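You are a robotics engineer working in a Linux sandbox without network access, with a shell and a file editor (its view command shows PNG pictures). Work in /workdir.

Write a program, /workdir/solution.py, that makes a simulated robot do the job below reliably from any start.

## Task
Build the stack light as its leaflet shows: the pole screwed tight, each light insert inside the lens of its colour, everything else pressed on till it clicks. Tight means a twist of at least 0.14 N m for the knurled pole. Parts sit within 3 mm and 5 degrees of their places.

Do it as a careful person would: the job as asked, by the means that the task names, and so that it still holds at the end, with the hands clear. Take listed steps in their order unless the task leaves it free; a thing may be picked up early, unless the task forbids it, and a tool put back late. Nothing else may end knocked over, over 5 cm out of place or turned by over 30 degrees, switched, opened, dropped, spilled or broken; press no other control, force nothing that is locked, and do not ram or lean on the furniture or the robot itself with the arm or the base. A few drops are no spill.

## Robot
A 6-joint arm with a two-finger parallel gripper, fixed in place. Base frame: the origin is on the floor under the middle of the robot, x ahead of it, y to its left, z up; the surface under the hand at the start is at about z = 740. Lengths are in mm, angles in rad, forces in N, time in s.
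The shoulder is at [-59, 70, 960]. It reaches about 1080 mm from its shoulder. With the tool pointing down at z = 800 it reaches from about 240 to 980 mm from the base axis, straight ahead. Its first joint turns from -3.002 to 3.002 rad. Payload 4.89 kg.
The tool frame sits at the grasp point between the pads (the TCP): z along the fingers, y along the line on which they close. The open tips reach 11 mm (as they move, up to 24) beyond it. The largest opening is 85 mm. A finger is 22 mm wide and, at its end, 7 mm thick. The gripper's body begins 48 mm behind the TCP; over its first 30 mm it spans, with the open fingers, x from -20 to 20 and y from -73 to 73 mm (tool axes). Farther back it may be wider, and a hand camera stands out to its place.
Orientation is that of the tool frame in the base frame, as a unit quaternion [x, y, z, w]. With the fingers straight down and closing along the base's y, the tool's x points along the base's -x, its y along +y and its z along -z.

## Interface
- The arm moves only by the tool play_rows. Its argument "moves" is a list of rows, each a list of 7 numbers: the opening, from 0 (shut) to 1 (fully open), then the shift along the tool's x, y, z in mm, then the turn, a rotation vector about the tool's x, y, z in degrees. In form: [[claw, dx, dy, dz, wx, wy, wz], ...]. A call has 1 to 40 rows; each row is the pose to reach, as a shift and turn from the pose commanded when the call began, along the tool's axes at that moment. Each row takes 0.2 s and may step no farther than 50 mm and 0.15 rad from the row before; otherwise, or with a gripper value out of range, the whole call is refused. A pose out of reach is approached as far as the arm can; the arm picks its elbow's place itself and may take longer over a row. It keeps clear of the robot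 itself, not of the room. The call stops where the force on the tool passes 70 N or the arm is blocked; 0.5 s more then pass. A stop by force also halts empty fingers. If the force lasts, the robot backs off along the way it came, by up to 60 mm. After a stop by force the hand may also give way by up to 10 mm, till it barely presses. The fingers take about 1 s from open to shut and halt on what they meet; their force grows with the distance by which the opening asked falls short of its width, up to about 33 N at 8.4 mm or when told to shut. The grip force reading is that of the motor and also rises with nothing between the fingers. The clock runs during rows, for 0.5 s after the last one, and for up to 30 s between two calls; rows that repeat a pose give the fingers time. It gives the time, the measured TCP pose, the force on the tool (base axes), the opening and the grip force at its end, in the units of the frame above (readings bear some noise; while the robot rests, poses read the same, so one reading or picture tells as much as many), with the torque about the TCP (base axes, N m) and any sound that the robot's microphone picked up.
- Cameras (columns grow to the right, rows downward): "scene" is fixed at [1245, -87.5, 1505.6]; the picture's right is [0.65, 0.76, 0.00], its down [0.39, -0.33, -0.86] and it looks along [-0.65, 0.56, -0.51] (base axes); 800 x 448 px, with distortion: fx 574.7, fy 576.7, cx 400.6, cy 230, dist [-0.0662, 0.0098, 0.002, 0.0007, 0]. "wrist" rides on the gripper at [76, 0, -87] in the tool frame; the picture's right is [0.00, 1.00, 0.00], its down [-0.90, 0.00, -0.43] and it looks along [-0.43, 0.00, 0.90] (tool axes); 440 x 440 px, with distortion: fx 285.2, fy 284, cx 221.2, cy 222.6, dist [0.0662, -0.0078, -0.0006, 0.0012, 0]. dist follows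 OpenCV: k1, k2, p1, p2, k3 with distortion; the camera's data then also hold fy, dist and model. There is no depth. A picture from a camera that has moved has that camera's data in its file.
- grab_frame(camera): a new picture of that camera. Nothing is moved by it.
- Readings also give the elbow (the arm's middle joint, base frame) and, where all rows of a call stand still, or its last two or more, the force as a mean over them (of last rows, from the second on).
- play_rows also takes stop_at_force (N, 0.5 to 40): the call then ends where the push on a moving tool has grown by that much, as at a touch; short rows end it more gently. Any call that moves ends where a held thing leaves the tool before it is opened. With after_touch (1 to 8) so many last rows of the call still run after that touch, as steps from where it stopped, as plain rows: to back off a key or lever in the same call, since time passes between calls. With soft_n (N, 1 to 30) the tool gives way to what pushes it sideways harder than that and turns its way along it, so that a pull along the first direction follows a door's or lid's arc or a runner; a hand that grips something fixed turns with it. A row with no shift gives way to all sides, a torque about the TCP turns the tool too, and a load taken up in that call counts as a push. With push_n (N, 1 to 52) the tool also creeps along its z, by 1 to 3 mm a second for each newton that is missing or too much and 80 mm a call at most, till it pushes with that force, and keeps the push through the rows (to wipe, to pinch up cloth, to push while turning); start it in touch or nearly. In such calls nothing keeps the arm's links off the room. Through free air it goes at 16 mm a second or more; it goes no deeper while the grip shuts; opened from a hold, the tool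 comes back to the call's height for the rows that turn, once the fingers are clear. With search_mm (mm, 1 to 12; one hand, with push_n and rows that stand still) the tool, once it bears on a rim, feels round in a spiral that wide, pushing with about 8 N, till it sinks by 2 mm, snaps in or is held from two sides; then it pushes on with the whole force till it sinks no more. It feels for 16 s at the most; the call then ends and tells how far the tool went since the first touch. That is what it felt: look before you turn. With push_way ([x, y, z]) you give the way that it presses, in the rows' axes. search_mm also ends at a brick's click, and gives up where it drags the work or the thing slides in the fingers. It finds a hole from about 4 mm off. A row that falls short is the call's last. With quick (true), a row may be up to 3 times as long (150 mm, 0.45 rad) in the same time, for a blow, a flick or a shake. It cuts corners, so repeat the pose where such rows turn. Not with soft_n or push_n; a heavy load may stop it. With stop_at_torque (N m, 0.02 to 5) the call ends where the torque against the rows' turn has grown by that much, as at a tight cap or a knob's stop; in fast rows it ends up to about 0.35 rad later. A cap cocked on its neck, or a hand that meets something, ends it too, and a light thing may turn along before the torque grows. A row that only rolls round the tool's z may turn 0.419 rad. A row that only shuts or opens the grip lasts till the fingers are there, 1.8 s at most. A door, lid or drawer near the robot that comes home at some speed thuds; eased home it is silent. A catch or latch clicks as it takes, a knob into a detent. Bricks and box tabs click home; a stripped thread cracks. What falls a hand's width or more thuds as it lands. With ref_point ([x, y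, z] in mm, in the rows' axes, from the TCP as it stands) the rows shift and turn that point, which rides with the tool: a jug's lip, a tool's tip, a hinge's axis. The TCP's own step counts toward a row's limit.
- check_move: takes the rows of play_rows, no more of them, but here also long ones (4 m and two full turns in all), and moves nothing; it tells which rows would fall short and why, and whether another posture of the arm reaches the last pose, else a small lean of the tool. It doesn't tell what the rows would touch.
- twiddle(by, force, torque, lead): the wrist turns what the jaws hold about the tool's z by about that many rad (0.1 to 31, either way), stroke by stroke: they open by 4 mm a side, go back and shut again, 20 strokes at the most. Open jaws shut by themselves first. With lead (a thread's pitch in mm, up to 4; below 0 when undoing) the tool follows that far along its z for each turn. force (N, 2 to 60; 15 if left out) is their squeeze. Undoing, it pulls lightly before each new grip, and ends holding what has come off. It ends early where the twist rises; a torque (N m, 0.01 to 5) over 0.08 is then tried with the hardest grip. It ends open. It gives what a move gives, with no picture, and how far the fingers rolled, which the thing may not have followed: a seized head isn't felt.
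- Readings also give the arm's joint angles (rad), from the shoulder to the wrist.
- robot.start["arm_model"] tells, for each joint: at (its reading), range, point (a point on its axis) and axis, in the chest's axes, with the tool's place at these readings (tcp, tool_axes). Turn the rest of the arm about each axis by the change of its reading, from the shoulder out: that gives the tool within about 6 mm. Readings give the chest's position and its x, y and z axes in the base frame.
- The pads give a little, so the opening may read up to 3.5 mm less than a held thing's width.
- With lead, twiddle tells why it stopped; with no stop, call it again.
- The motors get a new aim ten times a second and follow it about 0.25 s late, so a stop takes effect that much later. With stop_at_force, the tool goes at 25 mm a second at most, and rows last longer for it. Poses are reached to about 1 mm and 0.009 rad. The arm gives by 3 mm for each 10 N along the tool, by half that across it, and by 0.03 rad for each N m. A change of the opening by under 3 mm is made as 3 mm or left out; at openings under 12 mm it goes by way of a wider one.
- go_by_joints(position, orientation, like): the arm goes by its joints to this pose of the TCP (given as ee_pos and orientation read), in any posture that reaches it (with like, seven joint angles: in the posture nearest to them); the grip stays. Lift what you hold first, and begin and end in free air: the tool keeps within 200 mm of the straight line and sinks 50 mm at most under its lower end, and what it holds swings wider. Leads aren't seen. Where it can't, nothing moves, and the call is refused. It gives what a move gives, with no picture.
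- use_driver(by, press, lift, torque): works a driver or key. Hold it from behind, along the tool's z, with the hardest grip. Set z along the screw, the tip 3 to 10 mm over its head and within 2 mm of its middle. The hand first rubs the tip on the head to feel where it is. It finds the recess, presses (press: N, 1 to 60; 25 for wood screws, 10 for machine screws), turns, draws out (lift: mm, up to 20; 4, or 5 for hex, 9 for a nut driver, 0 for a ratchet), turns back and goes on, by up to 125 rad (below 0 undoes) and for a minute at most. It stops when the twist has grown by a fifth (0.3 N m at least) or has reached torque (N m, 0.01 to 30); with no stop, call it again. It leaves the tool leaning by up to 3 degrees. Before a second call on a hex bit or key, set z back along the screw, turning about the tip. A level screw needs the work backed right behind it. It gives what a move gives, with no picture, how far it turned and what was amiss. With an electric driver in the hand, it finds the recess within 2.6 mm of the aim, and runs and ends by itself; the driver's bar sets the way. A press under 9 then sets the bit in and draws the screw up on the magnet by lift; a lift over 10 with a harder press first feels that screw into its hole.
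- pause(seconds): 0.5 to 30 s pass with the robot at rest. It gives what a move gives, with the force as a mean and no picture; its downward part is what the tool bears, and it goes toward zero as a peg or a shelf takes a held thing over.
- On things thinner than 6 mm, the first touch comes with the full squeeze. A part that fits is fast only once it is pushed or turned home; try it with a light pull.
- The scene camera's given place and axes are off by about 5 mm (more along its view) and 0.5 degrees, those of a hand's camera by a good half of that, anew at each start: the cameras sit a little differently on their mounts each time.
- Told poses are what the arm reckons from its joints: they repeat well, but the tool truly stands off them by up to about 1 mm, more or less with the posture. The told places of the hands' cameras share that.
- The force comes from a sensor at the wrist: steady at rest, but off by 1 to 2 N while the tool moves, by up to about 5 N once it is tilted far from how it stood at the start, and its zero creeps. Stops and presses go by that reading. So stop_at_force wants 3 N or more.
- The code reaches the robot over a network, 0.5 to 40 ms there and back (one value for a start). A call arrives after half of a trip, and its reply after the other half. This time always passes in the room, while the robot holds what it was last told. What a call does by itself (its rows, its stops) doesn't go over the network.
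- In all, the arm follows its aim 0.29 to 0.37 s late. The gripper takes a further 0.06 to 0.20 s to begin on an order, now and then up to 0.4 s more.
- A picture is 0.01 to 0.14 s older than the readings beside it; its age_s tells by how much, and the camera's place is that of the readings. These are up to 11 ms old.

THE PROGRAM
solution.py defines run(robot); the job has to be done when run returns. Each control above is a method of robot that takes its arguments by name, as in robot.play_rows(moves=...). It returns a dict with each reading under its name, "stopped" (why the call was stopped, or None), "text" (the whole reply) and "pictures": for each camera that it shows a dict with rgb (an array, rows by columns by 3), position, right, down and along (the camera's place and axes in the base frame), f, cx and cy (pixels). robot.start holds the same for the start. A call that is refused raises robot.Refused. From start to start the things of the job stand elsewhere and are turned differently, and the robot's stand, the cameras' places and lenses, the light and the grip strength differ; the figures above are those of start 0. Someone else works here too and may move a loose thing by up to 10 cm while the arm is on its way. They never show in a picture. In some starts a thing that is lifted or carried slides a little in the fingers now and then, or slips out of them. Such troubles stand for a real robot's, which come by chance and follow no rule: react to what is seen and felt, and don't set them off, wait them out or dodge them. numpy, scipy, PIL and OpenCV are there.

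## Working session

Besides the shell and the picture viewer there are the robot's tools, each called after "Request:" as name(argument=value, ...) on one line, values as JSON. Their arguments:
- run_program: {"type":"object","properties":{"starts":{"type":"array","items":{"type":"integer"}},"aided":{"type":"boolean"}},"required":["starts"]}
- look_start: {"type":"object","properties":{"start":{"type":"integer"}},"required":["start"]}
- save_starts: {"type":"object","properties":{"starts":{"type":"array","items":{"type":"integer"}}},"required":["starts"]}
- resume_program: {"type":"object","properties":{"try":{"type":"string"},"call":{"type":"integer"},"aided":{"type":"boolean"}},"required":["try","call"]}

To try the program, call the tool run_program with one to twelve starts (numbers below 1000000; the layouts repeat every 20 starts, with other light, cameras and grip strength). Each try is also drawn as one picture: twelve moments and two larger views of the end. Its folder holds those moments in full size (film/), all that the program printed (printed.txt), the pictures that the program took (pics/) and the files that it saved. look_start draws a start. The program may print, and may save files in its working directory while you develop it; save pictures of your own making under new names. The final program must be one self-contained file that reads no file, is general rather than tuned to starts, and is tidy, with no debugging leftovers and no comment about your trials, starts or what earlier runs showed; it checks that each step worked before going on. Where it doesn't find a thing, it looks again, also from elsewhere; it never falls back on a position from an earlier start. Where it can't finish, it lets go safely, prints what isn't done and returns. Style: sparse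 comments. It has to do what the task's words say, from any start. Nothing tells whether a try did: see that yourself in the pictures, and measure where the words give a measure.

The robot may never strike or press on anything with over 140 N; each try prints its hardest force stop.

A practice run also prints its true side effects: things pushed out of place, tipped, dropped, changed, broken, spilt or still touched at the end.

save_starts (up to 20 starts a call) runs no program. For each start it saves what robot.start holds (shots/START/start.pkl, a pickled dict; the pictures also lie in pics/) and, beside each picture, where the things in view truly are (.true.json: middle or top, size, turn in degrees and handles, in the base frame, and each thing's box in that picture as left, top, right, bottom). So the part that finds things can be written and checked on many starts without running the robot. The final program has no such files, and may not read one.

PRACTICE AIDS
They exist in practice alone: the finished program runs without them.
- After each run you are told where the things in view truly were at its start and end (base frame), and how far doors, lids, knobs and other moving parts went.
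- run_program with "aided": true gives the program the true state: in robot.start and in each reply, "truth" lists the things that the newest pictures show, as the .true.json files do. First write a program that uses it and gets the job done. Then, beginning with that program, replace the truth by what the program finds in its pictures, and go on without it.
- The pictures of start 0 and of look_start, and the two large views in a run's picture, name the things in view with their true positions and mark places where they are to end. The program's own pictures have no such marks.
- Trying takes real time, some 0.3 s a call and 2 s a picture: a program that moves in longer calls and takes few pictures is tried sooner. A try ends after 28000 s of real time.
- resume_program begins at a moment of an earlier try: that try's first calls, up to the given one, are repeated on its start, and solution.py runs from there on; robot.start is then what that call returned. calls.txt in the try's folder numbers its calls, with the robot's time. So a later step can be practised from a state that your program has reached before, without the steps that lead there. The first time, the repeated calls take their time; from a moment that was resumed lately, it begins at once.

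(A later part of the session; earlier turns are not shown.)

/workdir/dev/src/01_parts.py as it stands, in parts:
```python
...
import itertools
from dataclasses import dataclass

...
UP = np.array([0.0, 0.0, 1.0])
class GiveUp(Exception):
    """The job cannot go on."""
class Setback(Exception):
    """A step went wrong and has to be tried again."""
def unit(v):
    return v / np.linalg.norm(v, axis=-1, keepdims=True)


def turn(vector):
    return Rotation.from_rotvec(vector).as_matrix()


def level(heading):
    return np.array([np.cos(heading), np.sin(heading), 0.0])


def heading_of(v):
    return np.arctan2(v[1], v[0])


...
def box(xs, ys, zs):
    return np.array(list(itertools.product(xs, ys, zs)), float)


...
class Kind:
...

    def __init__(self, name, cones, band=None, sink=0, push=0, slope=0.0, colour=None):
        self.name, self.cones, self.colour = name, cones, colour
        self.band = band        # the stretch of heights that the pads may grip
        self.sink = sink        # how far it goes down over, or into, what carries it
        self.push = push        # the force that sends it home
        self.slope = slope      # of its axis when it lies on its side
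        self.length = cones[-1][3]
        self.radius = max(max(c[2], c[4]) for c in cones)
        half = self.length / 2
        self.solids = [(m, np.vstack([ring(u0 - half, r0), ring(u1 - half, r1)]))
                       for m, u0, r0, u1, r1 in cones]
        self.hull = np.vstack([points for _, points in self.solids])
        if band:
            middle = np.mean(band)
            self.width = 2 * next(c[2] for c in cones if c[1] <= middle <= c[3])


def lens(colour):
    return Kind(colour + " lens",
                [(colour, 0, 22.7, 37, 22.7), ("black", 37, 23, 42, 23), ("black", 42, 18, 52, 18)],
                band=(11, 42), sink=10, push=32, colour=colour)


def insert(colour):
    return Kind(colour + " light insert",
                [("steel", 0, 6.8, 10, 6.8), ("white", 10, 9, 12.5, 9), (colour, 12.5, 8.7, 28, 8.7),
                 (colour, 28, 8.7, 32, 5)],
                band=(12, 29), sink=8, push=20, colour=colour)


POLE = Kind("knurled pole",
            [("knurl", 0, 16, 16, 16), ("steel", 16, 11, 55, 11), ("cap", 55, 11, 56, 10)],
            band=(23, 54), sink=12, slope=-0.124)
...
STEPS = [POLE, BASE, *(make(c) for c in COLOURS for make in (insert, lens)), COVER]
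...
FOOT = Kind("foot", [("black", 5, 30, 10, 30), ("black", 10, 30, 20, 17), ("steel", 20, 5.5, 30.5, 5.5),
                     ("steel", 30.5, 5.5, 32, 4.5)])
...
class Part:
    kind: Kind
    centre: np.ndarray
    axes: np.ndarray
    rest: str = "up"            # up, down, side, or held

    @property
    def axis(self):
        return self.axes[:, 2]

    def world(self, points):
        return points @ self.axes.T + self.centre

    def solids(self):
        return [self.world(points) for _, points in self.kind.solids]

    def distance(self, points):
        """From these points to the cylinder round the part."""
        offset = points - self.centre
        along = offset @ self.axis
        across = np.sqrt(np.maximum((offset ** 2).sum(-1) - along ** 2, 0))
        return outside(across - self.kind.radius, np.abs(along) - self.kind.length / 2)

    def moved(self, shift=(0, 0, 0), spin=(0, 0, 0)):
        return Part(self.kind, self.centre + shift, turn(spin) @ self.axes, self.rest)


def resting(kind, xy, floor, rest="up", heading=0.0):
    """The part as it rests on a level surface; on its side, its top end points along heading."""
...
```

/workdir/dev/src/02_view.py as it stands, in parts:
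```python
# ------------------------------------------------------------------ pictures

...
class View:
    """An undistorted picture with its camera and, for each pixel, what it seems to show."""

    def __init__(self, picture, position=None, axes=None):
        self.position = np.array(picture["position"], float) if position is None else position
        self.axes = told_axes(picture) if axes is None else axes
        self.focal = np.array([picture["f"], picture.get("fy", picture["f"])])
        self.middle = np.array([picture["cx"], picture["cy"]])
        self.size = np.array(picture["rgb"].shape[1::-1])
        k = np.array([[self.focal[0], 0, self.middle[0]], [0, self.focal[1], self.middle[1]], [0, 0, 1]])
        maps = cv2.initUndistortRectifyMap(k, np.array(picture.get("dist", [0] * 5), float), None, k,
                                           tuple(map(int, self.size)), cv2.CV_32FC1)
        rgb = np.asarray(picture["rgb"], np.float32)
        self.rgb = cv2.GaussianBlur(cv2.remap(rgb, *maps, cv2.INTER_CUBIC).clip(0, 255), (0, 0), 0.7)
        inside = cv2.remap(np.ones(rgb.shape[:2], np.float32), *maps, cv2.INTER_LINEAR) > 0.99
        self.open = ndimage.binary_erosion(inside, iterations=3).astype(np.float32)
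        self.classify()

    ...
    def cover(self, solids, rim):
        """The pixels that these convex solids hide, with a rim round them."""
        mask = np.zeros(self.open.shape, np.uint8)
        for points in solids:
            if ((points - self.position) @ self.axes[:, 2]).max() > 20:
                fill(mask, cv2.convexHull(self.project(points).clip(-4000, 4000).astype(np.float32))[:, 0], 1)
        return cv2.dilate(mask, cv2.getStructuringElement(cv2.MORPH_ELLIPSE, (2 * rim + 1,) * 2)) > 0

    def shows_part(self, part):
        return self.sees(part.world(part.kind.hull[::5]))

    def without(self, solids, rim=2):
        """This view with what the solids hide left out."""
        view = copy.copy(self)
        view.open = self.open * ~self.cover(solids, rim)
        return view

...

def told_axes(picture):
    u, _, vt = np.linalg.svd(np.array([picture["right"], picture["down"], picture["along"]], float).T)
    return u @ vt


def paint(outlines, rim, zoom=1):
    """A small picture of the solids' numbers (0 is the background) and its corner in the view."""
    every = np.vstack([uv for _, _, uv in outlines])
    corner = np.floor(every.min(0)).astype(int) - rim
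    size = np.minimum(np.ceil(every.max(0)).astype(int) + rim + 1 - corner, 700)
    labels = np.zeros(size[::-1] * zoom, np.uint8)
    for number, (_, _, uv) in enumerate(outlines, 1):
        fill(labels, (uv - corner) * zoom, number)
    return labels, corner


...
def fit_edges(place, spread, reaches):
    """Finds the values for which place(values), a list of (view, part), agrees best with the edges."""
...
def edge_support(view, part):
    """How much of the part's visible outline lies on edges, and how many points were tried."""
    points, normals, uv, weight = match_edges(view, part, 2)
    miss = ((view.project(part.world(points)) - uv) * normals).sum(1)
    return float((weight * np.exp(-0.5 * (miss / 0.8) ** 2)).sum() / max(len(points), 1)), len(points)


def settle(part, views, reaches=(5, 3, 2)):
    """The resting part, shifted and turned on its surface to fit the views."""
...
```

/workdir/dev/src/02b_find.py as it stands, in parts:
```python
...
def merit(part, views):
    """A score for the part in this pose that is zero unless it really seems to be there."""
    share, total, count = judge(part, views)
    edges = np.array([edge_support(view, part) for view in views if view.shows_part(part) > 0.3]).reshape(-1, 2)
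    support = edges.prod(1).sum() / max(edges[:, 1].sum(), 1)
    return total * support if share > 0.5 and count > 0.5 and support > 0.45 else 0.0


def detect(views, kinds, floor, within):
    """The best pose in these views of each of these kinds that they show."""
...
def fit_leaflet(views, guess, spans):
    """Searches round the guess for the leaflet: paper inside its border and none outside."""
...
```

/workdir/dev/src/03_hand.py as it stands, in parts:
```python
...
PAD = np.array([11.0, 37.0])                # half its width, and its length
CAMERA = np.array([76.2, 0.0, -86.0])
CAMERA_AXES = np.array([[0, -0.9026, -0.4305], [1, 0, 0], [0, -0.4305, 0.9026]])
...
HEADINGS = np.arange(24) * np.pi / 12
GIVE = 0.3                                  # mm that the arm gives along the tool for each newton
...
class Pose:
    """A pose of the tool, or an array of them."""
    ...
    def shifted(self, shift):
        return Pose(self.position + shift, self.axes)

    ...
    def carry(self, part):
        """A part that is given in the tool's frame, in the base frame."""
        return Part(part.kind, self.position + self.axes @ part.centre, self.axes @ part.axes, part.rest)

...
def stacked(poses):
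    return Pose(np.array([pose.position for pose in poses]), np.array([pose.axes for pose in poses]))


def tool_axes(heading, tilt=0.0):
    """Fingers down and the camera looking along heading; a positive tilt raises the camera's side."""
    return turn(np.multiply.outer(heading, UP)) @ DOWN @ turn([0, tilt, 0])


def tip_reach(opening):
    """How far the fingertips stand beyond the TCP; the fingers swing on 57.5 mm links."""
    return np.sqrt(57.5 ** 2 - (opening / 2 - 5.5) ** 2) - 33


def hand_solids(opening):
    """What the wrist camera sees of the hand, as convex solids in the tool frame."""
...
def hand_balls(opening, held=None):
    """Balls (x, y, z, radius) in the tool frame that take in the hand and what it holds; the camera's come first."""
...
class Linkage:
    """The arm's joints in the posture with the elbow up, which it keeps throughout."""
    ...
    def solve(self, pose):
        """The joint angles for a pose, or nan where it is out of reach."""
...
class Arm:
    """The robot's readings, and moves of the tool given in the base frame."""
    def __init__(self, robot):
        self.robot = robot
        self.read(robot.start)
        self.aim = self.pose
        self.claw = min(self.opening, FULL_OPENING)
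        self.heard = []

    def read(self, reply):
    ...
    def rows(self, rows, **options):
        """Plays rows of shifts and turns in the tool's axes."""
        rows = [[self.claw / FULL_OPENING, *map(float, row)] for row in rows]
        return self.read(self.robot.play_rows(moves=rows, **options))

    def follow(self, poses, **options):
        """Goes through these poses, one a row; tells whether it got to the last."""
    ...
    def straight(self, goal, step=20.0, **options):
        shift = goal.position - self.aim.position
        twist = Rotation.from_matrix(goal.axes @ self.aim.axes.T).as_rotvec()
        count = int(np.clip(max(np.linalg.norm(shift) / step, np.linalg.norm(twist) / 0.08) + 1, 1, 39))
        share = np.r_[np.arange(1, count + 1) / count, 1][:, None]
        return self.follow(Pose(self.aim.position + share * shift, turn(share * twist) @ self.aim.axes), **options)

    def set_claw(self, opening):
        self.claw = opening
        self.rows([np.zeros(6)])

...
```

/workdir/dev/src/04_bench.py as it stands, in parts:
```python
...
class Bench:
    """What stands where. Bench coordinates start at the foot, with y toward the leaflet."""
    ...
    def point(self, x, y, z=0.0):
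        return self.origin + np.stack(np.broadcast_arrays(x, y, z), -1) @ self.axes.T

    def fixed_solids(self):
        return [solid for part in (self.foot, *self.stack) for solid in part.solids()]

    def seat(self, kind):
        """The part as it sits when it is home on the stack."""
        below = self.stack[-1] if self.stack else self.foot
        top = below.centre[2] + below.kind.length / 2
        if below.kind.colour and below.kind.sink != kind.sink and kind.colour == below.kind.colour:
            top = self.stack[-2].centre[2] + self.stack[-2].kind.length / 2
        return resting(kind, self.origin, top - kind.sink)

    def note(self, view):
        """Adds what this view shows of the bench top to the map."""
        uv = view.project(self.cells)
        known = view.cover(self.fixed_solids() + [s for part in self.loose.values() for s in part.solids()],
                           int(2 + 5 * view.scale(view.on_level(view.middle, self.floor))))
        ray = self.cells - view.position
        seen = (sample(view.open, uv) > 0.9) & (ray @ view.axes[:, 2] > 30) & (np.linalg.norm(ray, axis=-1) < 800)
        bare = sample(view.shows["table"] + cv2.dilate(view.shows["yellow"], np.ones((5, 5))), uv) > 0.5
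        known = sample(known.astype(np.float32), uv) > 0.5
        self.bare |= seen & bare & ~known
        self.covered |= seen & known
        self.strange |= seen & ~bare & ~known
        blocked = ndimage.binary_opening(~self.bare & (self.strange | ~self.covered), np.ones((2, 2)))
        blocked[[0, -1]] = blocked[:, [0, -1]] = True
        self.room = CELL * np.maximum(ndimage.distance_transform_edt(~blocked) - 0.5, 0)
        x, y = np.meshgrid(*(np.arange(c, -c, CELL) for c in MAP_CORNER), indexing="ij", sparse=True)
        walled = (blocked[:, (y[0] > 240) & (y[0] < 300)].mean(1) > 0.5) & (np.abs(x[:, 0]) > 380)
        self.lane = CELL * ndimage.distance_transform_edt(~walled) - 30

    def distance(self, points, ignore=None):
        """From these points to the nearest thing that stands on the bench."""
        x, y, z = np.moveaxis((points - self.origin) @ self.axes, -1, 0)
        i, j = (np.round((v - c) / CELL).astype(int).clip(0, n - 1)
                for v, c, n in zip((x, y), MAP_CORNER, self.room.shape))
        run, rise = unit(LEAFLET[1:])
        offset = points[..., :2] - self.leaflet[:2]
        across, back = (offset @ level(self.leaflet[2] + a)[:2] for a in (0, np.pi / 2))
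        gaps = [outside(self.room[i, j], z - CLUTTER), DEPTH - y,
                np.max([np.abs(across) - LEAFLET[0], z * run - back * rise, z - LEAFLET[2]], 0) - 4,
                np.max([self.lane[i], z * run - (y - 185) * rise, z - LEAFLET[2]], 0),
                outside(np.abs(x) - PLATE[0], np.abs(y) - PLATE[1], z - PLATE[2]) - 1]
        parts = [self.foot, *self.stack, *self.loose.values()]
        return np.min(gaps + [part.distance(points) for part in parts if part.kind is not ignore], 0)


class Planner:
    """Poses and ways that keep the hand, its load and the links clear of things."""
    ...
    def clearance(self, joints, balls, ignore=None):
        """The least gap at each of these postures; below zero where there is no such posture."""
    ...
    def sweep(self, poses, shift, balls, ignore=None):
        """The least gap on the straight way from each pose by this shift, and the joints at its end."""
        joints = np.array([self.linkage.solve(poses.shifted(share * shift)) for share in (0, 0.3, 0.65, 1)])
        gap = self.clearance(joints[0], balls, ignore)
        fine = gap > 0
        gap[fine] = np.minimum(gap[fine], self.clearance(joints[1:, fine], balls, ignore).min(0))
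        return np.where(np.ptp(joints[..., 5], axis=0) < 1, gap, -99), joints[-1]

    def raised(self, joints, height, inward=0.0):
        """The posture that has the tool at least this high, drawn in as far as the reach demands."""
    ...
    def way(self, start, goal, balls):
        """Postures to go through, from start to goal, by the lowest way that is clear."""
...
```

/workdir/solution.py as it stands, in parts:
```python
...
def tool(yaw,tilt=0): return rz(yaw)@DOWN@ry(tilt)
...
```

```bash
cd /workdir; python - <<'E'
s=open('dev/src/01_parts.py').read()
s=s.replace('slope=0.0, colour=None):','slope=0.0, colour=None, inner=False):')
s=s.replace('''        self.length = cones''','''        self.inner = inner      # it sits inside the next part and carries nothing
        self.length = cones''')
s=s.replace('sink=8, push=20, colour=colour)','sink=8, push=20, colour=colour, inner=True)').replace('band=(11, 42)','band=(11, 32)')
s=s.replace('# up, down, side, or held','# up, down or side')
open('dev/src/01_parts.py','w').write(s)
s=open('dev/src/03_hand.py').read()
s=s.replace('''        self.robot = robot
        self.read(robot.start)''','''        self.robot = robot
        self.heard = []
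        self.read(robot.start)''').replace('''FULL_OPENING)
        self.heard = []
''','''FULL_OPENING)
''')
s+='''class Eye:
    """The wrist camera, with the error of its mount: a shift and a turn."""

    def __init__(self, arm):
        self.arm = arm
        self.mount = np.zeros(6)

    def shot(self):
        self.arm.rest()
        picture = self.arm.robot.grab_frame(camera="wrist")["pictures"]["wrist"]
        view = View(picture)
        view.tool = Pose(self.arm.pose.position, view.axes @ CAMERA_AXES.T)
        hand = [view.tool.world(solid) for solid in hand_solids(self.arm.opening)]
        return self.placed(view, self.mount).without(hand, 3 if self.mount.any() else 12)

    @staticmethod
    def placed(view, mount):
        view = copy.copy(view)
        view.position = view.tool.world(CAMERA + mount[None, :3])[0]
        view.axes = view.tool.axes @ CAMERA_AXES @ turn(mount[3:])
        return view

    def calibrate(self, views, foot):
        """Fits the mount and the foot's place to views of the foot from several sides."""
        def place(values):
            moved = foot.moved(values[6:9], UP * values[9])
            return [(self.placed(view, values[:6]), moved) for view in views]

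        values = fit_edges(place, [3, 3, 3, 0.007, 0.007, 0.007, 5, 5, 1, 0.1], (9, 6, 4, 2, 2))
        self.mount = values[:6]
        return place(values)[0][1]


'''
open('dev/src/03_hand.py','w').write(s)
s=open('dev/src/02_view.py').read()
s=s.replace('''    def __init__(self, picture, position=None, axes=None):
        self.position = np.array(picture["position"], float) if position is None else position
        self.axes = told_axes(picture) if axes is None else axes
''','''    def __init__(self, picture):
        u, _, vt = np.linalg.svd(np.array([picture["right"], picture["down"], picture["along"]], float).T)
        self.position, self.axes = np.array(picture["position"], float), u @ vt
''')
a=s.index('def told_axes'); b=s.index('def paint(')
s=s[:a]+s[b:]
open('dev/src/02_view.py','w').write(s)
s=open('dev/src/04_bench.py').read()
a=s.index('        below = self.stack[-1] if'); b=s.index('    def note(')
s=s[:a]+'''        carrier = [part for part in (self.foot, *self.stack) if not part.kind.inner][-1]
        return resting(kind, self.origin, carrier.centre[2] + carrier.kind.length / 2 - kind.sink)

    def top(self):
        return max(part.centre[2] + part.kind.length / 2 for part in (self.foot, *self.stack))

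    def within(self, point):
        """Whether a loose part could be at this place."""
        x, y, _ = (point - self.origin) @ self.axes
        across, back = self.from_leaflet(point)
        return abs(x) < 600 and -420 < y < 400 and (back < 0 or abs(across) > LEAFLET[0])

    def from_leaflet(self, points):
        offset = points[..., :2] - self.leaflet[:2]
        return [offset @ level(self.leaflet[2] + a)[:2] for a in (0, np.pi / 2)]

    def unhidden(self, view, part):
        """The view without the things that stand between the camera and this part."""
        def away(thing):
            return np.linalg.norm((thing.centre - view.position)[:2])

        nearer = [p for p in (self.foot, *self.stack, *self.loose.values())
                  if p.kind is not part.kind and away(p) < away(part) - 5]
        return view.without([solid for p in nearer for solid in p.solids()[p.kind is FOOT:]])

    def free_spots(self, ignore):
        """Places on the bare bench, and how much room each has."""
        spots = self.cells[::5, ::5].reshape(-1, 3)
        x, y, _ = ((spots - self.origin) @ self.axes).T
        spots = spots[(np.abs(x) < 330) & (y > -290) & (np.hypot(x, y) > 125)]
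        return spots, self.distance(spots + 4 * UP, ignore)

'''+s[b:]
s=s.replace('''        offset = points[..., :2] - self.leaflet[:2]
        across, back = (offset @ level(self.leaflet[2] + a)[:2] for a in (0, np.pi / 2))
        gaps''','''        across, back = self.from_leaflet(points)
        gaps''')
s+='''# ------------------------------------------------------------------ taking and putting down

TILTS = (0.0, 0.3, -0.3, 0.57, -0.57, -0.68, 0.85, 1.0)
PLAY = 14.0                 # by so much the open fingers are wider than the part
LIFT = 75.0
TRAVEL = np.array([2, 1.5, 1, 0.7, 0.7, 0.5])      # what each joint's turn counts


@dataclass
class Grasp:
    pose: Pose
    held: Part              # in the tool's frame
    endwise: bool
    width: float
    cost: float

    @property
    def upright(self):
        """The tilt of the tool at which the part stands up."""
        return np.arctan2(self.held.axis[0], -self.held.axis[2])

    @property
    def opening(self):
        return self.width + PLAY


def backed_off(axes):
    return LIFT * unit(UP - axes[..., 2])


def pinch(part, axes, endwise, floor):
    """Where the fingertips go to have most of the part's grip band well on the pads, and how well."""
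    kind = part.kind
    band = np.zeros(1) if endwise else np.linspace(*kind.band, 12) - kind.length / 2
    line = part.centre + np.outer(band, part.axis)
    offsets = box(np.arange(-14, 14.1), [0], np.arange(-10, 30, 0.5))
    tips = line.mean(0) + offsets @ axes.T
    x, _, z = np.moveaxis((line - tips[:, None]) @ axes, -1, 0)
    score = np.min([PAD[0] - np.abs(x), -z, PAD[1] + z], 0).clip(0, 7).mean(1) - 0.002 * np.abs(offsets).sum(1)
    corners = tips[:, None] + box([-PAD[0], PAD[0]], [0], [0, -PAD[1]]) @ axes.T
    allowed = corners[..., 2].min(1) > floor + (kind.band[0] if part.rest == "up" else 2) - 0.01
    if part.rest == "side" and not endwise:
        along = (corners - part.centre) @ part.axis + kind.length / 2
        allowed &= along.min(1) > 19 if kind is POLE else along[:, ::2].min(1) > 4
    best = np.where(allowed, score, -1).argmax()
    return tips[best], score[best] * allowed[best]


class Handler(Planner):
    """Chooses grasps, and places to put a part down so that it can be taken from above."""

    def grasps(self, part, tilts, near):
        if part.rest == "side":
            ways = [(heading_of(part.axis) + k * np.pi / 2, k % 2 == 1) for k in range(4)]
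        else:
            ways = [(heading, False) for heading in HEADINGS]
        found = []
        for (heading, endwise), tilt in itertools.product(ways, tilts):
            axes = tool_axes(heading, tilt)
            width = part.kind.length if endwise else part.kind.width
            tips, hold = pinch(part, axes, endwise, self.bench.floor)
            pose = Pose(tips - tip_reach(width) * axes[:, 2], axes)
            balls = hand_balls(width + PLAY)
            gaps, joints = self.sweep(stacked([pose, pose]), np.array([backed_off(axes), LIFT * UP]), balls, part.kind)
            if hold > 1 and gaps.min() > 3:
                cost = 12 / gaps.min() - 0.2 * hold + 2 * endwise + 0.3 * np.abs(joints[0] - near) @ TRAVEL
                found.append(Grasp(pose, pose.hold(part), endwise, width, cost + abs(tilt) + 0.5 * (tilt < 0)))
        return sorted(found, key=lambda grasp: grasp.cost)

    def placings(self, grasp, rest):
        """Clear poses of the tool that put the held part down in this way, best first."""
        kind, lying = grasp.held.kind, np.pi / 2 - grasp.held.kind.slope
        if grasp.endwise:
            tilts = [0.0] if rest == "side" else []
        else:
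            tilts = [grasp.upright + change for change in ([0] if rest == "up" else [lying, -lying])]
        tilts = [tilt for tilt in np.angle(np.exp(1j * np.array(tilts))) if -0.8 < tilt < 1.1]
        if not tilts:
            return []
        spots, room = self.bench.free_spots(kind)
        reach = np.linalg.norm((spots - self.linkage.root)[:, :2], axis=1)
        cost = (np.linalg.norm(spots - grasp.pose.position, axis=1) + np.linalg.norm(spots - self.bench.origin, axis=1)
                + 2 * np.maximum(np.abs(reach - 600) - 130, 0)) / 200 + 250 / np.clip(room, 1, 100)
        chosen = []
        for k in np.argsort(cost):
            if room[k] > kind.radius + 22 and all(np.linalg.norm(spots[k] - spots[c]) > 55 for c in chosen):
                chosen.append(k)
            if len(chosen) == 12:
                break
        centres = spots[chosen] + resting(kind, (0, 0), 0, rest).centre
        near, balls, found = self.linkage.solve(grasp.pose), hand_balls(grasp.opening), []
        for tilt in tilts if chosen else ():
            axes = np.broadcast_to(tool_axes(HEADINGS, tilt), (len(chosen), len(HEADINGS), 3, 3))
            poses = Pose(centres[:, None] - axes @ grasp.held.centre, axes)
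            gaps, joints = self.sweep(poses, LIFT * UP, balls, kind)
            gaps = np.minimum(gaps, self.sweep(poses, backed_off(axes), balls, kind)[0])
            total = cost[chosen, None] + 20 / np.maximum(gaps, 1) + 0.3 * np.abs(joints - near) @ TRAVEL
            found += [(total[at], poses[at]) for at in zip(*np.nonzero(gaps > 5))]
        return [pose for _, pose in sorted(found, key=lambda f: f[0])]

    def plan(self, part, near, depth=3):
        """A grasp, and where to put the part down with it; None for the place if it can go on the stack."""
        if part.rest == "up":
            direct = self.grasps(part, [0.0], near)
            if direct:
                return direct[0], None
        grasps = self.grasps(part, TILTS, near) if depth else []
        for rest in ("up", "side")[:depth]:
            for grasp in grasps[:16]:
                places = self.placings(grasp, rest)
                for place in places[:1] + places[2:60:6]:
                    put = replace(place.carry(grasp.held), rest=rest)
                    if grasp.endwise:
                        put = resting(part.kind, put.centre, self.bench.floor, rest, heading_of(put.axis))
                    if self.plan(put, self.linkage.solve(place), int(rest == "side")):
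                        return grasp, (place, put)
        return None


'''
open('dev/src/04_bench.py','w').write(s)
s=open('dev/src/01_parts.py').read()
s=s.replace('import dataclass','import dataclass, replace')
open('dev/src/01_parts.py','w').write(s)
E
cat > dev/src/05_job.py <<'E'
# ------------------------------------------------------------------ the job

BENCH_HEIGHT = 740.0
LEAD = 1.5
TIGHT = 0.22


class Worker:
    """Moves about the bench, looks at it and keeps track of the parts."""

    def __init__(self, robot):
        self.arm = Arm(robot)
        self.eye = Eye(self.arm)
        self.linkage = Linkage(robot.start)
        self.bench = self.planner = None
        self.grasp = None
        self.last_seen = {}

    def balls(self):
        if self.grasp:
            return hand_balls(self.grasp.width, self.grasp.held)
        return hand_balls(self.arm.opening)

    def glide(self, start, end):
        poses = Planner(self.linkage, None).rows(start, end)
        while len(poses.position):
            turns = Rotation.from_matrix(self.arm.aim.axes.T @ poses.axes).magnitude()
            count = min(38, int(np.argmax(np.r_[turns, 9] > 2.4)))
            lead_in = self.arm.aim.position - self.linkage.place(start)[0].position
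            batch = poses[:count].shifted(np.linspace(lead_in, 0 * lead_in, count + 1)[1:])
            arrived = self.arm.follow(batch)
            self.feel_load()
            if not arrived:
                raise Setback(f"the arm stopped on its way ({self.arm.stopped})")
            start, poses = self.linkage.solve(poses[count - 1]), poses[count:]

    def go(self, goal):
        corners = self.planner.way(self.arm.joints, goal, self.balls())
        if corners is None:
            raise Setback("there is no clear way")
        for end in corners[1:]:
            if np.abs(end - self.arm.joints).max() > 0.003:
                self.glide(self.arm.joints, end)

    def feel_load(self):
        if self.grasp and self.arm.opening < self.grasp.width - 8:
            kind, self.grasp = self.grasp.held.kind, None
            self.last_seen[kind] = np.r_[self.arm.pose.position[:2], self.bench.floor]
            raise Setback(f"the {kind.name} slipped out of the fingers")

    def go_to_see(self, target, distance, heading=None, tilts=(0.0, -0.25, 0.25, 0.5)):
        """Goes to where the camera has the target in the middle of its free field."""
        headings, tilt = np.tile(HEADINGS, len(tilts)), np.repeat(tilts, len(HEADINGS))
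        axes = np.concatenate([tool_axes(HEADINGS, t) for t in tilts])
        ray = axes @ CAMERA_AXES @ unit(np.array([0, -0.12, 1]))
        joints = self.linkage.solve(Pose(target - distance * ray - axes @ CAMERA, axes))
        sight = self.bench.distance(target - np.linspace(90, distance, 8)[:, None, None] * ray).min(0)
        cost = 0.3 * np.abs(joints - self.arm.joints) @ TRAVEL + 2 * np.abs(tilt - tilts[0]) + 2 * (sight < 15)
        if heading is not None:
            cost += 3 * np.abs(np.angle(np.exp(1j * (headings - heading))))
        cost = np.where(self.planner.clearance(joints, self.balls()) > 14, cost, np.inf)
        for k in np.argsort(cost)[:4]:
            if np.isfinite(cost[k]) and self.planner.way(self.arm.joints, joints[k], self.balls()):
                self.go(joints[k])
                return True
        return False

    def view_from(self, target, distance, **wishes):
        return [self.eye.shot()] if self.go_to_see(target, distance, **wishes) else []

    def set_bench(self, foot, views, leaflet=None):
        if foot.axes[:, 1] @ (foot.centre - self.linkage.root) < 0:
            foot = foot.moved(spin=np.pi * UP)
        spans = [(25, 15, 0.08)]
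        if leaflet is None:
            floor = foot.centre[2] - FOOT.length / 2
            leaflet = [*(foot.centre + 200 * foot.axes[:, 1])[:2], heading_of(foot.axes[:, 0]), floor]
            spans.insert(0, (200, 150, 0.4))
        self.bench = Bench(foot, fit_leaflet(views, leaflet, spans)[0])
        self.planner = Handler(self.linkage, self.bench)

    def spot_foot(self):
        """Finds the foot and the leaflet roughly; the arm swings aside if neither camera shows the foot."""
        def within(point):
            return 300 < np.linalg.norm((point - self.linkage.root)[:2]) < 1000

        high = Planner(self.linkage, None).raised(self.arm.joints, BENCH_HEIGHT + 340)
        for swing in (None, 0.0, -0.4, 0.4, -0.8, 0.8):
            if swing is not None:
                self.glide(self.arm.joints, high + swing * np.eye(6)[0])
            scene = View(self.arm.robot.grab_frame(camera="scene")["pictures"]["scene"])
            views = [scene] if swing is None else [scene, self.eye.shot()]
            for view in views:
                foot = detect([view], [FOOT], BENCH_HEIGHT, within).get(FOOT)
                if foot:
                    return self.set_bench(foot, views)
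        raise GiveUp("the foot was not found")

    def measure_foot(self):
        """Measures the foot and the camera's mount together; gives the views that it took."""
        rough, ahead = self.bench.foot, heading_of(self.bench.axes[:, 1])
        for side in (0, 0.9, -0.9):
            views = self.view_from(rough.centre, 340, heading=ahead + side)
            foot = detect(views, [FOOT], BENCH_HEIGHT, lambda p: np.linalg.norm(p - rough.centre) < 120).get(FOOT)
            if foot:
                break
        else:
            raise GiveUp("the wrist camera does not show the foot")
        self.set_bench(foot, views, self.bench.leaflet + np.r_[(foot.centre - rough.centre)[:2], 0, 0])
        for side, tilt, distance in ((0, 0.45, 240), (1.7, 0, 210), (0.8, -0.4, 220), (-0.6, 0, 210), (-1.9, 0, 210)):
            views += self.view_from(foot.centre, distance, heading=ahead + side, tilts=(tilt, tilt / 2, 0.2))
        foot = self.eye.calibrate(views, foot)
        views = [self.eye.placed(view, self.eye.mount) for view in views]
        if len(views) < 4 or np.median([edge_support(view, foot)[0] for view in views]) < 0.45:
            raise GiveUp("the foot could not be measured")
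        self.set_bench(foot, views, self.bench.leaflet)
        return views

    def survey(self, views=(), side=0.0):
        """Looks over the whole bench for the parts that are not yet on the stack."""
        bench, views = self.bench, list(views)
        for x, y in ((0, -170), (-250, -130), (-250, 100), (0, 110), (250, 100), (250, -130)):
            views += self.view_from(bench.point(x, y), 380, heading=heading_of(bench.axes[:, 1]) + side,
                                    tilts=(-0.1, -0.3, 0.15, 0.4, 0.6))
        clear = [view.without(bench.fixed_solids()[1:]) for view in views]
        bench.loose.update(detect(clear, STEPS[len(bench.stack):], bench.floor, bench.within))
        for view in views:
            bench.note(view)
        bench.leaflet = fit_leaflet(views, bench.leaflet, [(25, 15, 0.08), (8, 6, 0.03)])[0]

    def look(self, wanted=None):
        """Takes a picture and follows the parts that have moved; gives the kinds that it shows for sure."""
        bench, view = self.bench, self.eye.shot()
        sure, gone = {}, []
        for kind, part in bench.loose.items():
            own = bench.unhidden(view, part)
            if own.shows_part(part) > 0.6:
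                fitted = settle(part, [own])
                score = merit(fitted, [own])
                if kind is wanted:
                    other = detect([own], [kind], bench.floor, lambda p: np.linalg.norm(p - part.centre) < 60).get(kind)
                    if other and merit(other, [own]) > 1.1 * score:
                        fitted, score = other, merit(other, [own])
                if score:
                    sure[kind] = fitted
                elif own.bare_share(part) > 0.7:
                    gone.append(kind)
        rest = view.without(bench.fixed_solids() + [solid for part in sure.values() for solid in part.solids()])
        unseen = [kind for kind in STEPS[len(bench.stack):] if kind not in sure]
        for kind, part in detect([rest], unseen, bench.floor, bench.within).items():
            if kind not in bench.loose or np.linalg.norm(part.centre - bench.loose[kind].centre) < 150:
                sure[kind] = part
        for kind in gone:
            self.last_seen[kind] = bench.loose.pop(kind).centre
        bench.loose.update(sure)
        bench.note(view)
        return sure

    def find(self, kind):
        """Looks for a part where it was last, then from other sides, then all over the bench."""
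        last = self.bench.loose[kind].centre if kind in self.bench.loose else self.last_seen.get(kind)
        ahead = heading_of(self.bench.axes[:, 1])
        if last is not None:
            for distance, heading in ((330, None), (380, ahead + 1.3), (380, ahead - 1.3)):
                if self.go_to_see(last, distance, heading) and kind in self.look(kind):
                    return
        self.bench.loose.pop(kind, None)
        for side in (1.2, -1.2):
            self.survey(side=side)
            if kind in self.bench.loose:
                return
        raise GiveUp(f"the {kind.name} was not found")


class Builder(Worker):
    """Takes the parts, stands them up where needed and fits them."""

    def approach(self, kind):
        """Goes to hover before the part, until a look from there shows it where the plan has it."""
        for _ in range(6):
            if kind not in self.bench.loose:
                self.find(kind)
            plan = self.planner.plan(self.bench.loose[kind], self.arm.joints)
            if plan is None:
                self.find(kind)
                plan = self.planner.plan(self.bench.loose[kind], self.arm.joints)
            if plan is None:
                raise Setback(f"there is no way to take the {kind.name}")
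            grasp = plan[0]
            self.arm.set_claw(grasp.opening)
            self.go(self.linkage.solve(grasp.pose.shifted(backed_off(grasp.pose.axes))))
            if kind not in self.look(kind):
                self.find(kind)
                continue
            plan = self.planner.plan(self.bench.loose[kind], self.arm.joints)
            if plan and plan[0].width == grasp.width and np.linalg.norm(plan[0].pose.position - grasp.pose.position) < 9 \
                    and Rotation.from_matrix(plan[0].pose.axes @ grasp.pose.axes.T).magnitude() < 0.15:
                return plan
        raise Setback(f"the {kind.name} could not be approached")

    def pick(self, grasp):
        arm, kind, back = self.arm, grasp.held.kind, backed_off(grasp.pose.axes)
        arm.straight(grasp.pose.shifted(0.75 * back))
        reached = arm.straight(grasp.pose, step=4.5, stop_at_force=5)
        if reached or np.linalg.norm(arm.pose.position - grasp.pose.position) < 2.5:
            if not reached:
                arm.straight(arm.pose.shifted(1.5 * UP))
            arm.set_claw(0)
            if -4.5 < arm.opening - grasp.width < 2.5:
                self.grasp = replace(grasp, held=arm.pose.hold(self.bench.loose.pop(kind)))
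                self.grasp.held.centre[1] = 0
                arm.straight(grasp.pose.shifted(LIFT * UP), step=14)
                return self.feel_load()
            arm.set_claw(grasp.opening)
        arm.straight(grasp.pose.shifted(back), step=12)
        raise Setback(f"the fingers did not get the {kind.name}")

    def check_hold(self):
        """Measures how the part sits between the pads now."""
        view, held = self.eye.shot(), self.grasp.held
        self.feel_load()

        def slid(v):
            return held.moved((v[0], 0, v[1]), (0, v[2], 0))

        values = fit_edges(lambda v: [(view, view.tool.carry(slid(v)))], [3, 3, 0.05], (8, 5, 3, 2))
        self.grasp.held = slid(values)

    def put(self, place, put):
        arm, grasp = self.arm, self.grasp
        self.go(self.linkage.solve(place.shifted(LIFT * UP)))
        self.check_hold()
        arm.straight(place.shifted(12 * UP), step=5, stop_at_force=5)
        self.feel_load()
        if not arm.stopped:
            arm.straight(place.shifted(-8 * UP), step=1.5, stop_at_force=3)
            self.feel_load()
        where = arm.pose.carry(grasp.held)
        self.release(backed_off(place.axes))
        self.bench.loose[put.kind] = put.moved((where.centre - put.centre) * [1, 1, 0])

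    def release(self, away):
        self.arm.set_claw(self.grasp.opening)
        self.grasp = None
        self.arm.straight(self.arm.aim.shifted(away), step=12)

    def push(self, force, **options):
        """Pushes straight down, then takes the push off."""
        arm = self.arm
        free = arm.force[2]
        arm.rows([np.zeros(6)] * 5, push_n=force, **options)
        arm.rows([np.r_[0, 0, -GIVE * max(arm.force[2] - free, 0), 0, 0, 0]] * 3)
        arm.aim = arm.pose

    def above_stack(self, kind):
        """Carries the held part over the stack; gives the tool's pose with the part at home."""
        seat, held = self.bench.seat(kind), self.grasp.held
        rise = (self.bench.top() - seat.centre[2] + kind.length / 2 + 24) * UP
        axes = tool_axes(HEADINGS)
        gaps, joints = self.planner.sweep(Pose(seat.centre - axes @ held.centre, axes), rise,
                                          hand_balls(self.grasp.opening), self.bench.stack[-1].kind if self.bench.stack else None)
        cost = np.where(gaps > -50, 0.3 * np.abs(joints - self.arm.joints) @ TRAVEL - 0.1 * np.minimum(gaps, 25), np.inf)
        if not np.isfinite(cost).any():
            raise GiveUp("the stack is out of reach")
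        self.go(joints[cost.argmin()])
        self.check_hold()
        axes = tool_axes(HEADINGS[cost.argmin()], self.grasp.upright)
        home = Pose(seat.centre - axes @ self.grasp.held.centre, axes)
        self.arm.straight(home.shifted(rise))
        return home, rise

    def mount(self, kind):
        arm = self.arm
        home, rise = self.above_stack(kind)

        def short():
            return arm.pose.position[2] - home.position[2]

        arm.straight(home.shifted((kind.sink + 3) * UP), step=4, stop_at_force=5)
        if not arm.stopped:
            arm.straight(home.shifted(-2 * UP), step=2, stop_at_force=5)
        self.feel_load()
        if short() > kind.sink - 3:
            self.push(8, search_mm=4)
        arm.heard.clear()
        if kind is POLE:
            self.push(6)
            for _ in range(3):
                reply = arm.read(arm.robot.twiddle(by=22, force=20, torque=TIGHT, lead=LEAD))
                if reply["stopped"]:
                    break
            arm.aim = arm.pose
        else:
            self.push(kind.push)
        self.release(rise + 20 * UP)
        self.bench.stack.append(self.bench.seat(kind))

    def fit(self, kind):
        for _ in range(10):
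            try:
                grasp, place = self.approach(kind)
                self.pick(grasp)
                if place:
                    self.put(*place)
                else:
                    return self.mount(kind)
            except Setback as trouble:
                print(trouble)
                if self.grasp:
                    raise GiveUp(str(trouble))
        raise GiveUp(f"the {kind.name} could not be fitted")


def run(robot):
    builder = Builder(robot)
    try:
        builder.spot_foot()
        builder.survey(builder.measure_foot())
        for kind in STEPS:
            builder.fit(kind)
    except (GiveUp, Setback) as trouble:
        print("Not done:", trouble)
E
python - <<'E'
s=open('/workdir/dev/src/02_view.py').read()
s=s.replace('''    def without(self''','''    def bare_share(self, part):
        """The share of the part's place in the picture that shows bare bench."""
        place = self.cover(part.solids(), 0) * self.open
        return (place * (self.shows["table"] + self.shows["yellow"])).sum() / max(place.sum(), 1)

    def without(self''')
open('/workdir/dev/src/02_view.py','w').write(s)
E
cat > dev/hooks.py <<'E'


# ================= DEV HOOKS
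import pickle, time, traceback
np.set_printoptions(suppress=True, precision=1, linewidth=220)
_T={}; _N=[0]; _LOG=open('log.txt','w'); _S={}
def _log(*a): print(*a,file=_LOG,flush=True)
_KNOWN={'stopped','text','time','ee_pos','orientation','ft_force','wrist_torque','opening','grasp_force','joint angles','elbow',"joints allow a turn about the tool's z of",'chest position','chest axes','truth','pictures','mean force'}
class _Proxy:
    def __init__(s,r): s.r=r; s.start=r.start; s.n=0; s.last=r.start; pickle.dump({k:v for k,v in r.start.items() if k!='pictures'},open('start.pkl','wb'))
    def __getattr__(s,name):
        f=getattr(s.r,name)
        def g(**kw):
            o=f(**kw); s.n+=1
            for x in o.get('truth') or []: _T[x['name']]=x
            if name=='grab_frame':
                _N[0]+=1; b=_S.get('b')
                pickle.dump(dict(pic=o['pictures'][kw['camera']],cam=kw['camera'],p=np.array(s.last['ee_pos']),opening=s.last['opening'],truth=o.get('truth'),mount=b.eye.mount,
                    loose={k.name:(p.centre,p.axes,p.rest) for k,p in b.bench.loose.items()} if b.bench else {},
                    held=(b.grasp.held.kind.name,b.grasp.held.centre,b.grasp.held.axes) if b.grasp else None,
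                    foot=(b.bench.foot.centre,b.bench.foot.axes) if b.bench else None,leaflet=b.bench.leaflet if b.bench else None,stack=len(b.bench.stack) if b.bench else 0),open(f'shot{_N[0]:03d}.pkl','wb'))
                _log(f'   #{s.n} shot {_N[0]}')
            else:
                s.last=o
                extra={k:v for k,v in o.items() if k not in _KNOWN}
                opts={k:v for k,v in kw.items() if k!='moves'}
                if name!='pause' or extra:
                    _log(f'   #{s.n}',name if name!='play_rows' else f"rows{len(kw['moves'])}",opts or '','t',o['time'],'p',np.array(o['ee_pos']),'F',np.array(o.get('mean force',o['ft_force'])),'M',o['wrist_torque'],'w',o['opening'],o['grasp_force'],(o['stopped'] or '')[:70],extra or '')
                if any('leant' in k or 'thud' in str(v) or 'crack' in str(v) for k,v in extra.items()): print('!!',s.n,extra)
            return o
        return g
def _name(kind): return {'terminal base':'black terminal base','top cover':'black top cover'}.get(kind.name,kind.name)
def _err(p):
    t=_T.get(_name(p.kind))
    return '' if t is None else f"err {p.centre-np.array(t['centre'])} tilt {t['tilt']}"
def _d(x):
    if isinstance(x,Part): return f"<{x.kind.name} {x.rest} {x.centre} h{np.degrees(heading_of(x.axis)) if x.rest=='side' else 0:.0f} {_err(x)}>"
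    if isinstance(x,Kind): return x.name
    if isinstance(x,Pose): return f"P{x.position} h{np.degrees(heading_of(x.axes[:,1])-np.pi/2):.0f} t{np.arctan2(x.axes[2,0],-x.axes[2,2]):.2f}"
    if isinstance(x,Grasp): return f"G({_d(x.pose)} w{x.width} c{x.cost:.1f})"
    if isinstance(x,dict): return ' '.join(_d(v) for v in x.values())
    if isinstance(x,(tuple,list)): return '('+', '.join(_d(v) for v in x)+')'
    if isinstance(x,View): return 'V'
    return str(x)
def _wrap(cls,name,after=None):
    if not hasattr(cls,name): return
    f=getattr(cls,name)
    def g(s,*a,**k):
        _log(name,*[_d(x) for x in a]); t=time.process_time()
        try: r=f(s,*a,**k)
        except Exception as e: _log('  ',name,'raised',repr(e)); raise
        _log('  =',name,_d(r) if r is not None else '',after(s) if after else '',f'[{time.process_time()-t:.1f}s]'); return r
    setattr(cls,name,g)
def _held(s):
    if not s.grasp: return ''
    h=s.grasp.held; return f"{h.centre} upright {np.degrees(s.grasp.upright):.1f} {_err(s.arm.pose.carry(h))}"
for _n in 'look find approach mount put fit'.split()+EXTRA_WRAP if 'EXTRA_WRAP' in dir() else 'look find approach mount put fit'.split(): _wrap(Builder,_n)
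_wrap(Builder,'pick',_held); _wrap(Builder,'check_hold',_held)
_wrap(Builder,'survey',lambda s:_d(s.bench.loose)+f' leaflet {s.bench.leaflet}')
_wrap(Builder,'measure_foot',lambda s:f'{s.bench.foot.centre.round(2).tolist()} {s.eye.mount[:3]} {np.degrees(s.eye.mount[3:]).round(2).tolist()}')
_follow=Arm.follow
def _f(s,poses,**k):
    r=_follow(s,poses,**k); e=s.pose.position-poses.position[-1]
    if k or np.linalg.norm(e)>1.5: _log('      miss',e,np.degrees(Rotation.from_matrix(s.pose.axes@poses.axes[-1].T).as_rotvec()))
    return r
Arm.follow=_f
_init=Builder.__init__
def _i(s,r): _init(s,r); _S['b']=s
Builder.__init__=_i
_run=run
def run(robot):
    p=_Proxy(robot)
    try: _run(p)
    except Exception: traceback.print_exc(); _log(traceback.format_exc())
    b=_S['b']; print('calls',p.n,'shots',_N[0],'time',p.last['time'],'cpu',round(time.process_time()))
    if b.bench: cv2.imwrite('map.png',np.dstack([b.bench.bare,b.bench.room>0,b.bench.strange]).astype(np.uint8).transpose(1,0,2)[::-1]*255)
E
cat > dev/build.sh <<'E'
#!/bin/bash
cd /workdir
if [ "$1" = final ]; then cat dev/src/*.py > solution.py; else cat dev/src/*.py dev/hooks.py $1 > solution.py; fi
python -m pyflakes solution.py 2>/dev/null; python -c "compile(open('solution.py').read(),'s','exec')"; wc -l solution.py
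E
chmod +x dev/build.sh; dev/build.sh
```

```text
1449 solution.py
```

Request:
run_program(starts=[0], aided=true)

```text
start 0: the program ran to its end; ended at 836 s after 419 calls; force stops 0; side effects: none; picture: runs/006_start0/film.png
truly, at the start (base frame, mm): knurled pole middle [760.0, 685.0, 754.0], turned 10.0 degrees; black terminal base middle [266.0, 656.0, 761.0], turned 46.0 degrees; green light insert middle [340.0, 556.0, 749.0], turned -8.0 degrees; green lens middle [394.0, 740.0, 766.0], turned -91.0 degrees; orange light insert middle [595.0, 667.0, 749.0], turned -85.0 degrees; orange lens middle [140.0, 553.0, 766.0], turned 113.0 degrees; red light insert middle [493.0, 646.0, 749.0], turned 48.0 degrees; red lens middle [470.0, 773.0, 766.0], turned 62.0 degrees; black top cover middle [411.0, 483.0, 748.0], turned 98.0 degrees; black thumb nut middle [62.0, 595.0, 747.0], turned -90.0 degrees; brass cup holder middle [0.0, 565.0, 763.0], turned -90.0 degrees; brass cup holder middle [0.0, 620.0, 763.0], turned -90.0 degrees; red suction cup middle [10.0, 675.0, 755.0], turned -90.0 degrees; brass cup holder middle [-60.0, 565.0, 763.0], turned -90.0 degrees; brass cup holder middle [-60.0, 620.0, 763.0], turned -90.0 degrees; red suction cup middle [-55.0, 675.0, 755.0], turned -90.0 degrees
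truly, at the end (base frame, mm): knurled pole middle [760.0, 685.0, 754.0], turned 10.0 degrees; black terminal base middle [266.0, 656.0, 761.0], turned 46.0 degrees; green light insert middle [340.0, 556.0, 749.0], turned -8.0 degrees; green lens middle [394.0, 740.0, 766.0], turned -91.0 degrees; orange light insert middle [595.0, 667.0, 749.0], turned -85.0 degrees; orange lens middle [140.0, 553.0, 766.0], turned 113.0 degrees; red lens middle [470.0, 773.0, 766.0], turned 62.0 degrees; stack light leaflet middle [420.0, 934.0, 873.0], turned 0.0 degrees
the knurled pole could not be approached
the knurled pole could not be approached
the knurled pole could not be approached
the knurled pole could not be approached
the knurled pole could not be approached
the knurled pole could not be approached
the knurled pole could not be approached
the knurled pole could not be approached
the knurled pole could not be approached
the knurled pole could not be approached
Not done: the knurled pole could not be fitted
calls 419 shots 120 time 835.9 cpu 285
```

```bash
cd /workdir; ls runs/006_start0 | head -20; head -75 runs/006_start0/log.txt | cut -c1-420
```

```text
calls.txt
film
film.png
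log.txt
map.png
pics
printed.txt
shot001.pkl
shot002.pkl
shot003.pkl
shot004.pkl
shot005.pkl
shot006.pkl
shot007.pkl
shot008.pkl
shot009.pkl
shot010.pkl
shot011.pkl
shot012.pkl
shot013.pkl
   #1 shot 1
measure_foot
   #2 rows15  t 4.9 p [431.6 602.2 992.3] F [-0.4 -0.3 -0.2] M [0.03, -0.05, 0.03] w 85.1 0.2  
   #4 shot 2
   #5 rows7  t 8.2 p [420.4 687.  884. ] F [ 0.4 -1.  -1.2] M [0.05, 0.03, -0.02] w 85.1 0.0  
   #7 shot 3
   #8 rows16  t 13.3 p [411.7 626.2 868.8] F [ 0.6  0.  -0.2] M [0.02, 0.12, 0.03] w 85.1 0.1  
   #10 shot 4
   #11 rows10  t 17.1 p [450.6 595.9 870.7] F [-0.3  1.1  0.6] M [-0.18, -0.08, 0.04] w 85.1 0.0  
   #13 shot 5
   #14 rows14  t 21.7 p [425.1 633.7 869. ] F [ 0.1 -0.5 -1. ] M [0.1, 0.0, 0.03] w 85.1 0.0  
   #16 shot 6
   #17 rows13  t 26.1 p [429.6 623.3 869.6] F [-0.3 -0.4 -0.3] M [0.04, -0.03, 0.02] w 85.1 0.0  
   #19 shot 7
  = measure_foot (V, V, V, V, V, V) [420.62, 624.58, 756.44] [ 4.5 -1.  -8. ] [-0.19, 0.1, -0.07] [2.0s]
survey (V, V, V, V, V, V)
   #20 rows17  t 32.2 p [ 419.6  382.3 1008.2] F [0.1 0.3 0.2] M [-0.03, 0.03, 0.03] w 85.1 0.0  
      miss [-1.5  0.2 -0.4] [-0.1  0.  -0.3]
   #22 shot 8
   #23 rows9  t 35.9 p [ 171.3  420.5 1008.7] F [ 0.4 -0.1  0. ] M [0.02, 0.04, 0.04] w 85.1 0.0  
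   #25 shot 9
   #26 rows8  t 39.3 p [ 169.8  651.1 1008.3] F [-0.1 -0.5 -0.3] M [0.07, -0.02, 0.0] w 85.1 0.2  
   #28 shot 10
   #29 rows9  t 42.9 p [ 420.2  662.3 1008.9] F [-0.3  0.2 -0.1] M [-0.03, -0.05, 0.02] w 85.1 0.0  
   #31 shot 11
   #32 rows9  t 46.5 p [670.3 601.  989.1] F [-0.2  0.8  0.7] M [-0.14, -0.01, 0.0] w 85.1 0.0  
   #34 shot 12
   #35 rows7  t 49.7 p [ 671.2  423.4 1008.6] F [ 0.3 -0.2  0.5] M [0.02, 0.05, 0.02] w 85.1 0.0  
   #37 shot 13
  = survey  <green lens up [394.4 740.5 766.4] h0 err [0.4 0.5 0.4] tilt 0> <red lens up [470.  773.9 766.4] h0 err [-0.   0.9  0.4] tilt 0> <top cover up [411.8 482.3 748.9] h0 err [ 0.8 -0.7  0.9] tilt 0> <terminal base up [266.4 655.1 761.4] h0 err [ 0.4 -0.9  0.4] tilt 0> <red light insert side [493.4 645.3 749.4] h-132 err [ 0.4 -0.7  0.4] tilt 90> <green light insert side [339.8 555.7 749.4] h173 err [-0.2 -0.3
fit knurled pole
approach knurled pole
find knurled pole
survey
   #38 rows13  t 84.0 p [ 490.7  436.  1008.6] F [ 0.1 -0.3  0.1] M [0.04, 0.0, 0.0] w 85.1 0.0  
   #40 shot 14
   #41 rows9  t 87.6 p [ 240.6  474.9 1008.1] F [ 0.3 -0.6 -0.1] M [0.1, 0.03, 0.01] w 85.1 0.1  
   #43 shot 15
   #44 rows8  t 91.0 p [ 240.5  704.9 1008.1] F [ 0.1 -0.5  0. ] M [0.07, -0.02, 0.01] w 85.1 0.1  
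   #46 shot 16
   #47 rows8  t 94.5 p [ 483.1  698.6 1009. ] F [-0.1 -0.6  0. ] M [0.07, -0.02, 0.02] w 85.1 0.0  
   #49 shot 17
   #50 rows8  t 97.9 p [557.2 755.6 992. ] F [-0.7 -0.2 -0.8] M [0.04, -0.11, 0.04] w 85.1 0.1  
   #52 shot 18
   #53 rows11  t 101.8 p [ 741.4  477.1 1009.5] F [ 0.3  0.1 -0.5] M [-0.02, 0.05, 0.02] w 85.1 0.1  
   #55 shot 19
  = survey  <green lens up [394.1 739.7 766.4] h0 err [ 0.1 -0.3  0.4] tilt 0> <red lens up [469.3 772.9 766.4] h0 err [-0.7 -0.1  0.4] tilt 0> <top cover up [411.8 482.  748.9] h0 err [ 0.8 -1.   0.9] tilt 0> <terminal base up [266.6 655.3 761.4] h0 err [ 0.6 -0.7  0.4] tilt 0> <red light insert side [493.  644.8 749.4] h-134 err [ 0.  -1.2  0.4] tilt 90> <green light insert side [339.5 555.9 749.4] h172 err [-0.5 -
  = find   [14.7s]
   #56 rows1  t 119.1 p [ 741.4  477.1 1009.6] F [-0.   0.2 -0.6] M [-0.04, -0.01, 0.02] w 70.4 0.0  
   #57 rows20  t 123.7 p [766.3 580.9 911.3] F [0.1 0.7 0.6] M [-0.11, 0.0, 0.03] w 70.4 0.1  
   #58 rows17  t 127.8 p [764.3 656.5 837.3] F [0.2 1.3 1.3] M [-0.22, 0.02, 0.04] w 70.4 0.2  
look knurled pole
   #60 shot 20
  = look   [1.6s]
find knurled pole
   #61 rows15  t 134.2 p [675.1 683.7 967. ] F [-0.8 -0.3 -0.1] M [0.07, -0.06, 0.01] w 70.4 0.0  
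look knurled pole
   #63 shot 21
  = look <orange light insert side [595.2 666.3 749.4] h94 err [ 0.2 -0.7  0.4] tilt 90> <knurled pole side [759.7 684.  754.8] h11 err [-0.3 -1.   0.8] tilt 97>  [0.2s]
  = find   [0.3s]
   #64 rows1  t 137.3 p [675.1 683.7 967. ] F [-0.4 -0.4 -0.2] M [0.07, 0.0, 0.02] w 70.4 0.0  
   #65 rows16  t 141.2 p [767.9 644.4 833.1] F [0.  2.5 2. ] M [-0.45, -0.02, 0.06] w 70.4 0.0  
look knurled pole
   #67 shot 22
  = look <knurled pole side [760.  683.7 754.8] h10 err [-0.  -1.3  0.8] tilt 97>  [1.3s]
   #68 rows1  t 147.4 p [767.8 644.5 832.9] F [0.1 2.8 1.9] M [-0.46, -0.01, 0.07] w 70.4 0.0  
   #69 rows5  t 149.1 p [764.2 656.1 837.5] F [0.5 1.4 1.2] M [-0.25, 0.03, 0.08] w 70.4 0.0  
look knurled pole
   #71 shot 23
  = look   [1.0s]
find knurled pole
   #72 rows15  t 154.8 p [675.5 684.  967. ] F [-0.2  0.3 -0.4] M [-0.02, -0.01, -0.01] w 70.4 0.1  
look knurled pole
   #74 shot 24
  = look <orange light insert side [595.2 666.3 749.4] h95 err [ 0.2 -0.7  0.4] tilt 90> <knurled pole side [759.4 684.  754.8] h11 err [-0.6 -1.   0.8] tilt 97>  [0.4s]
```

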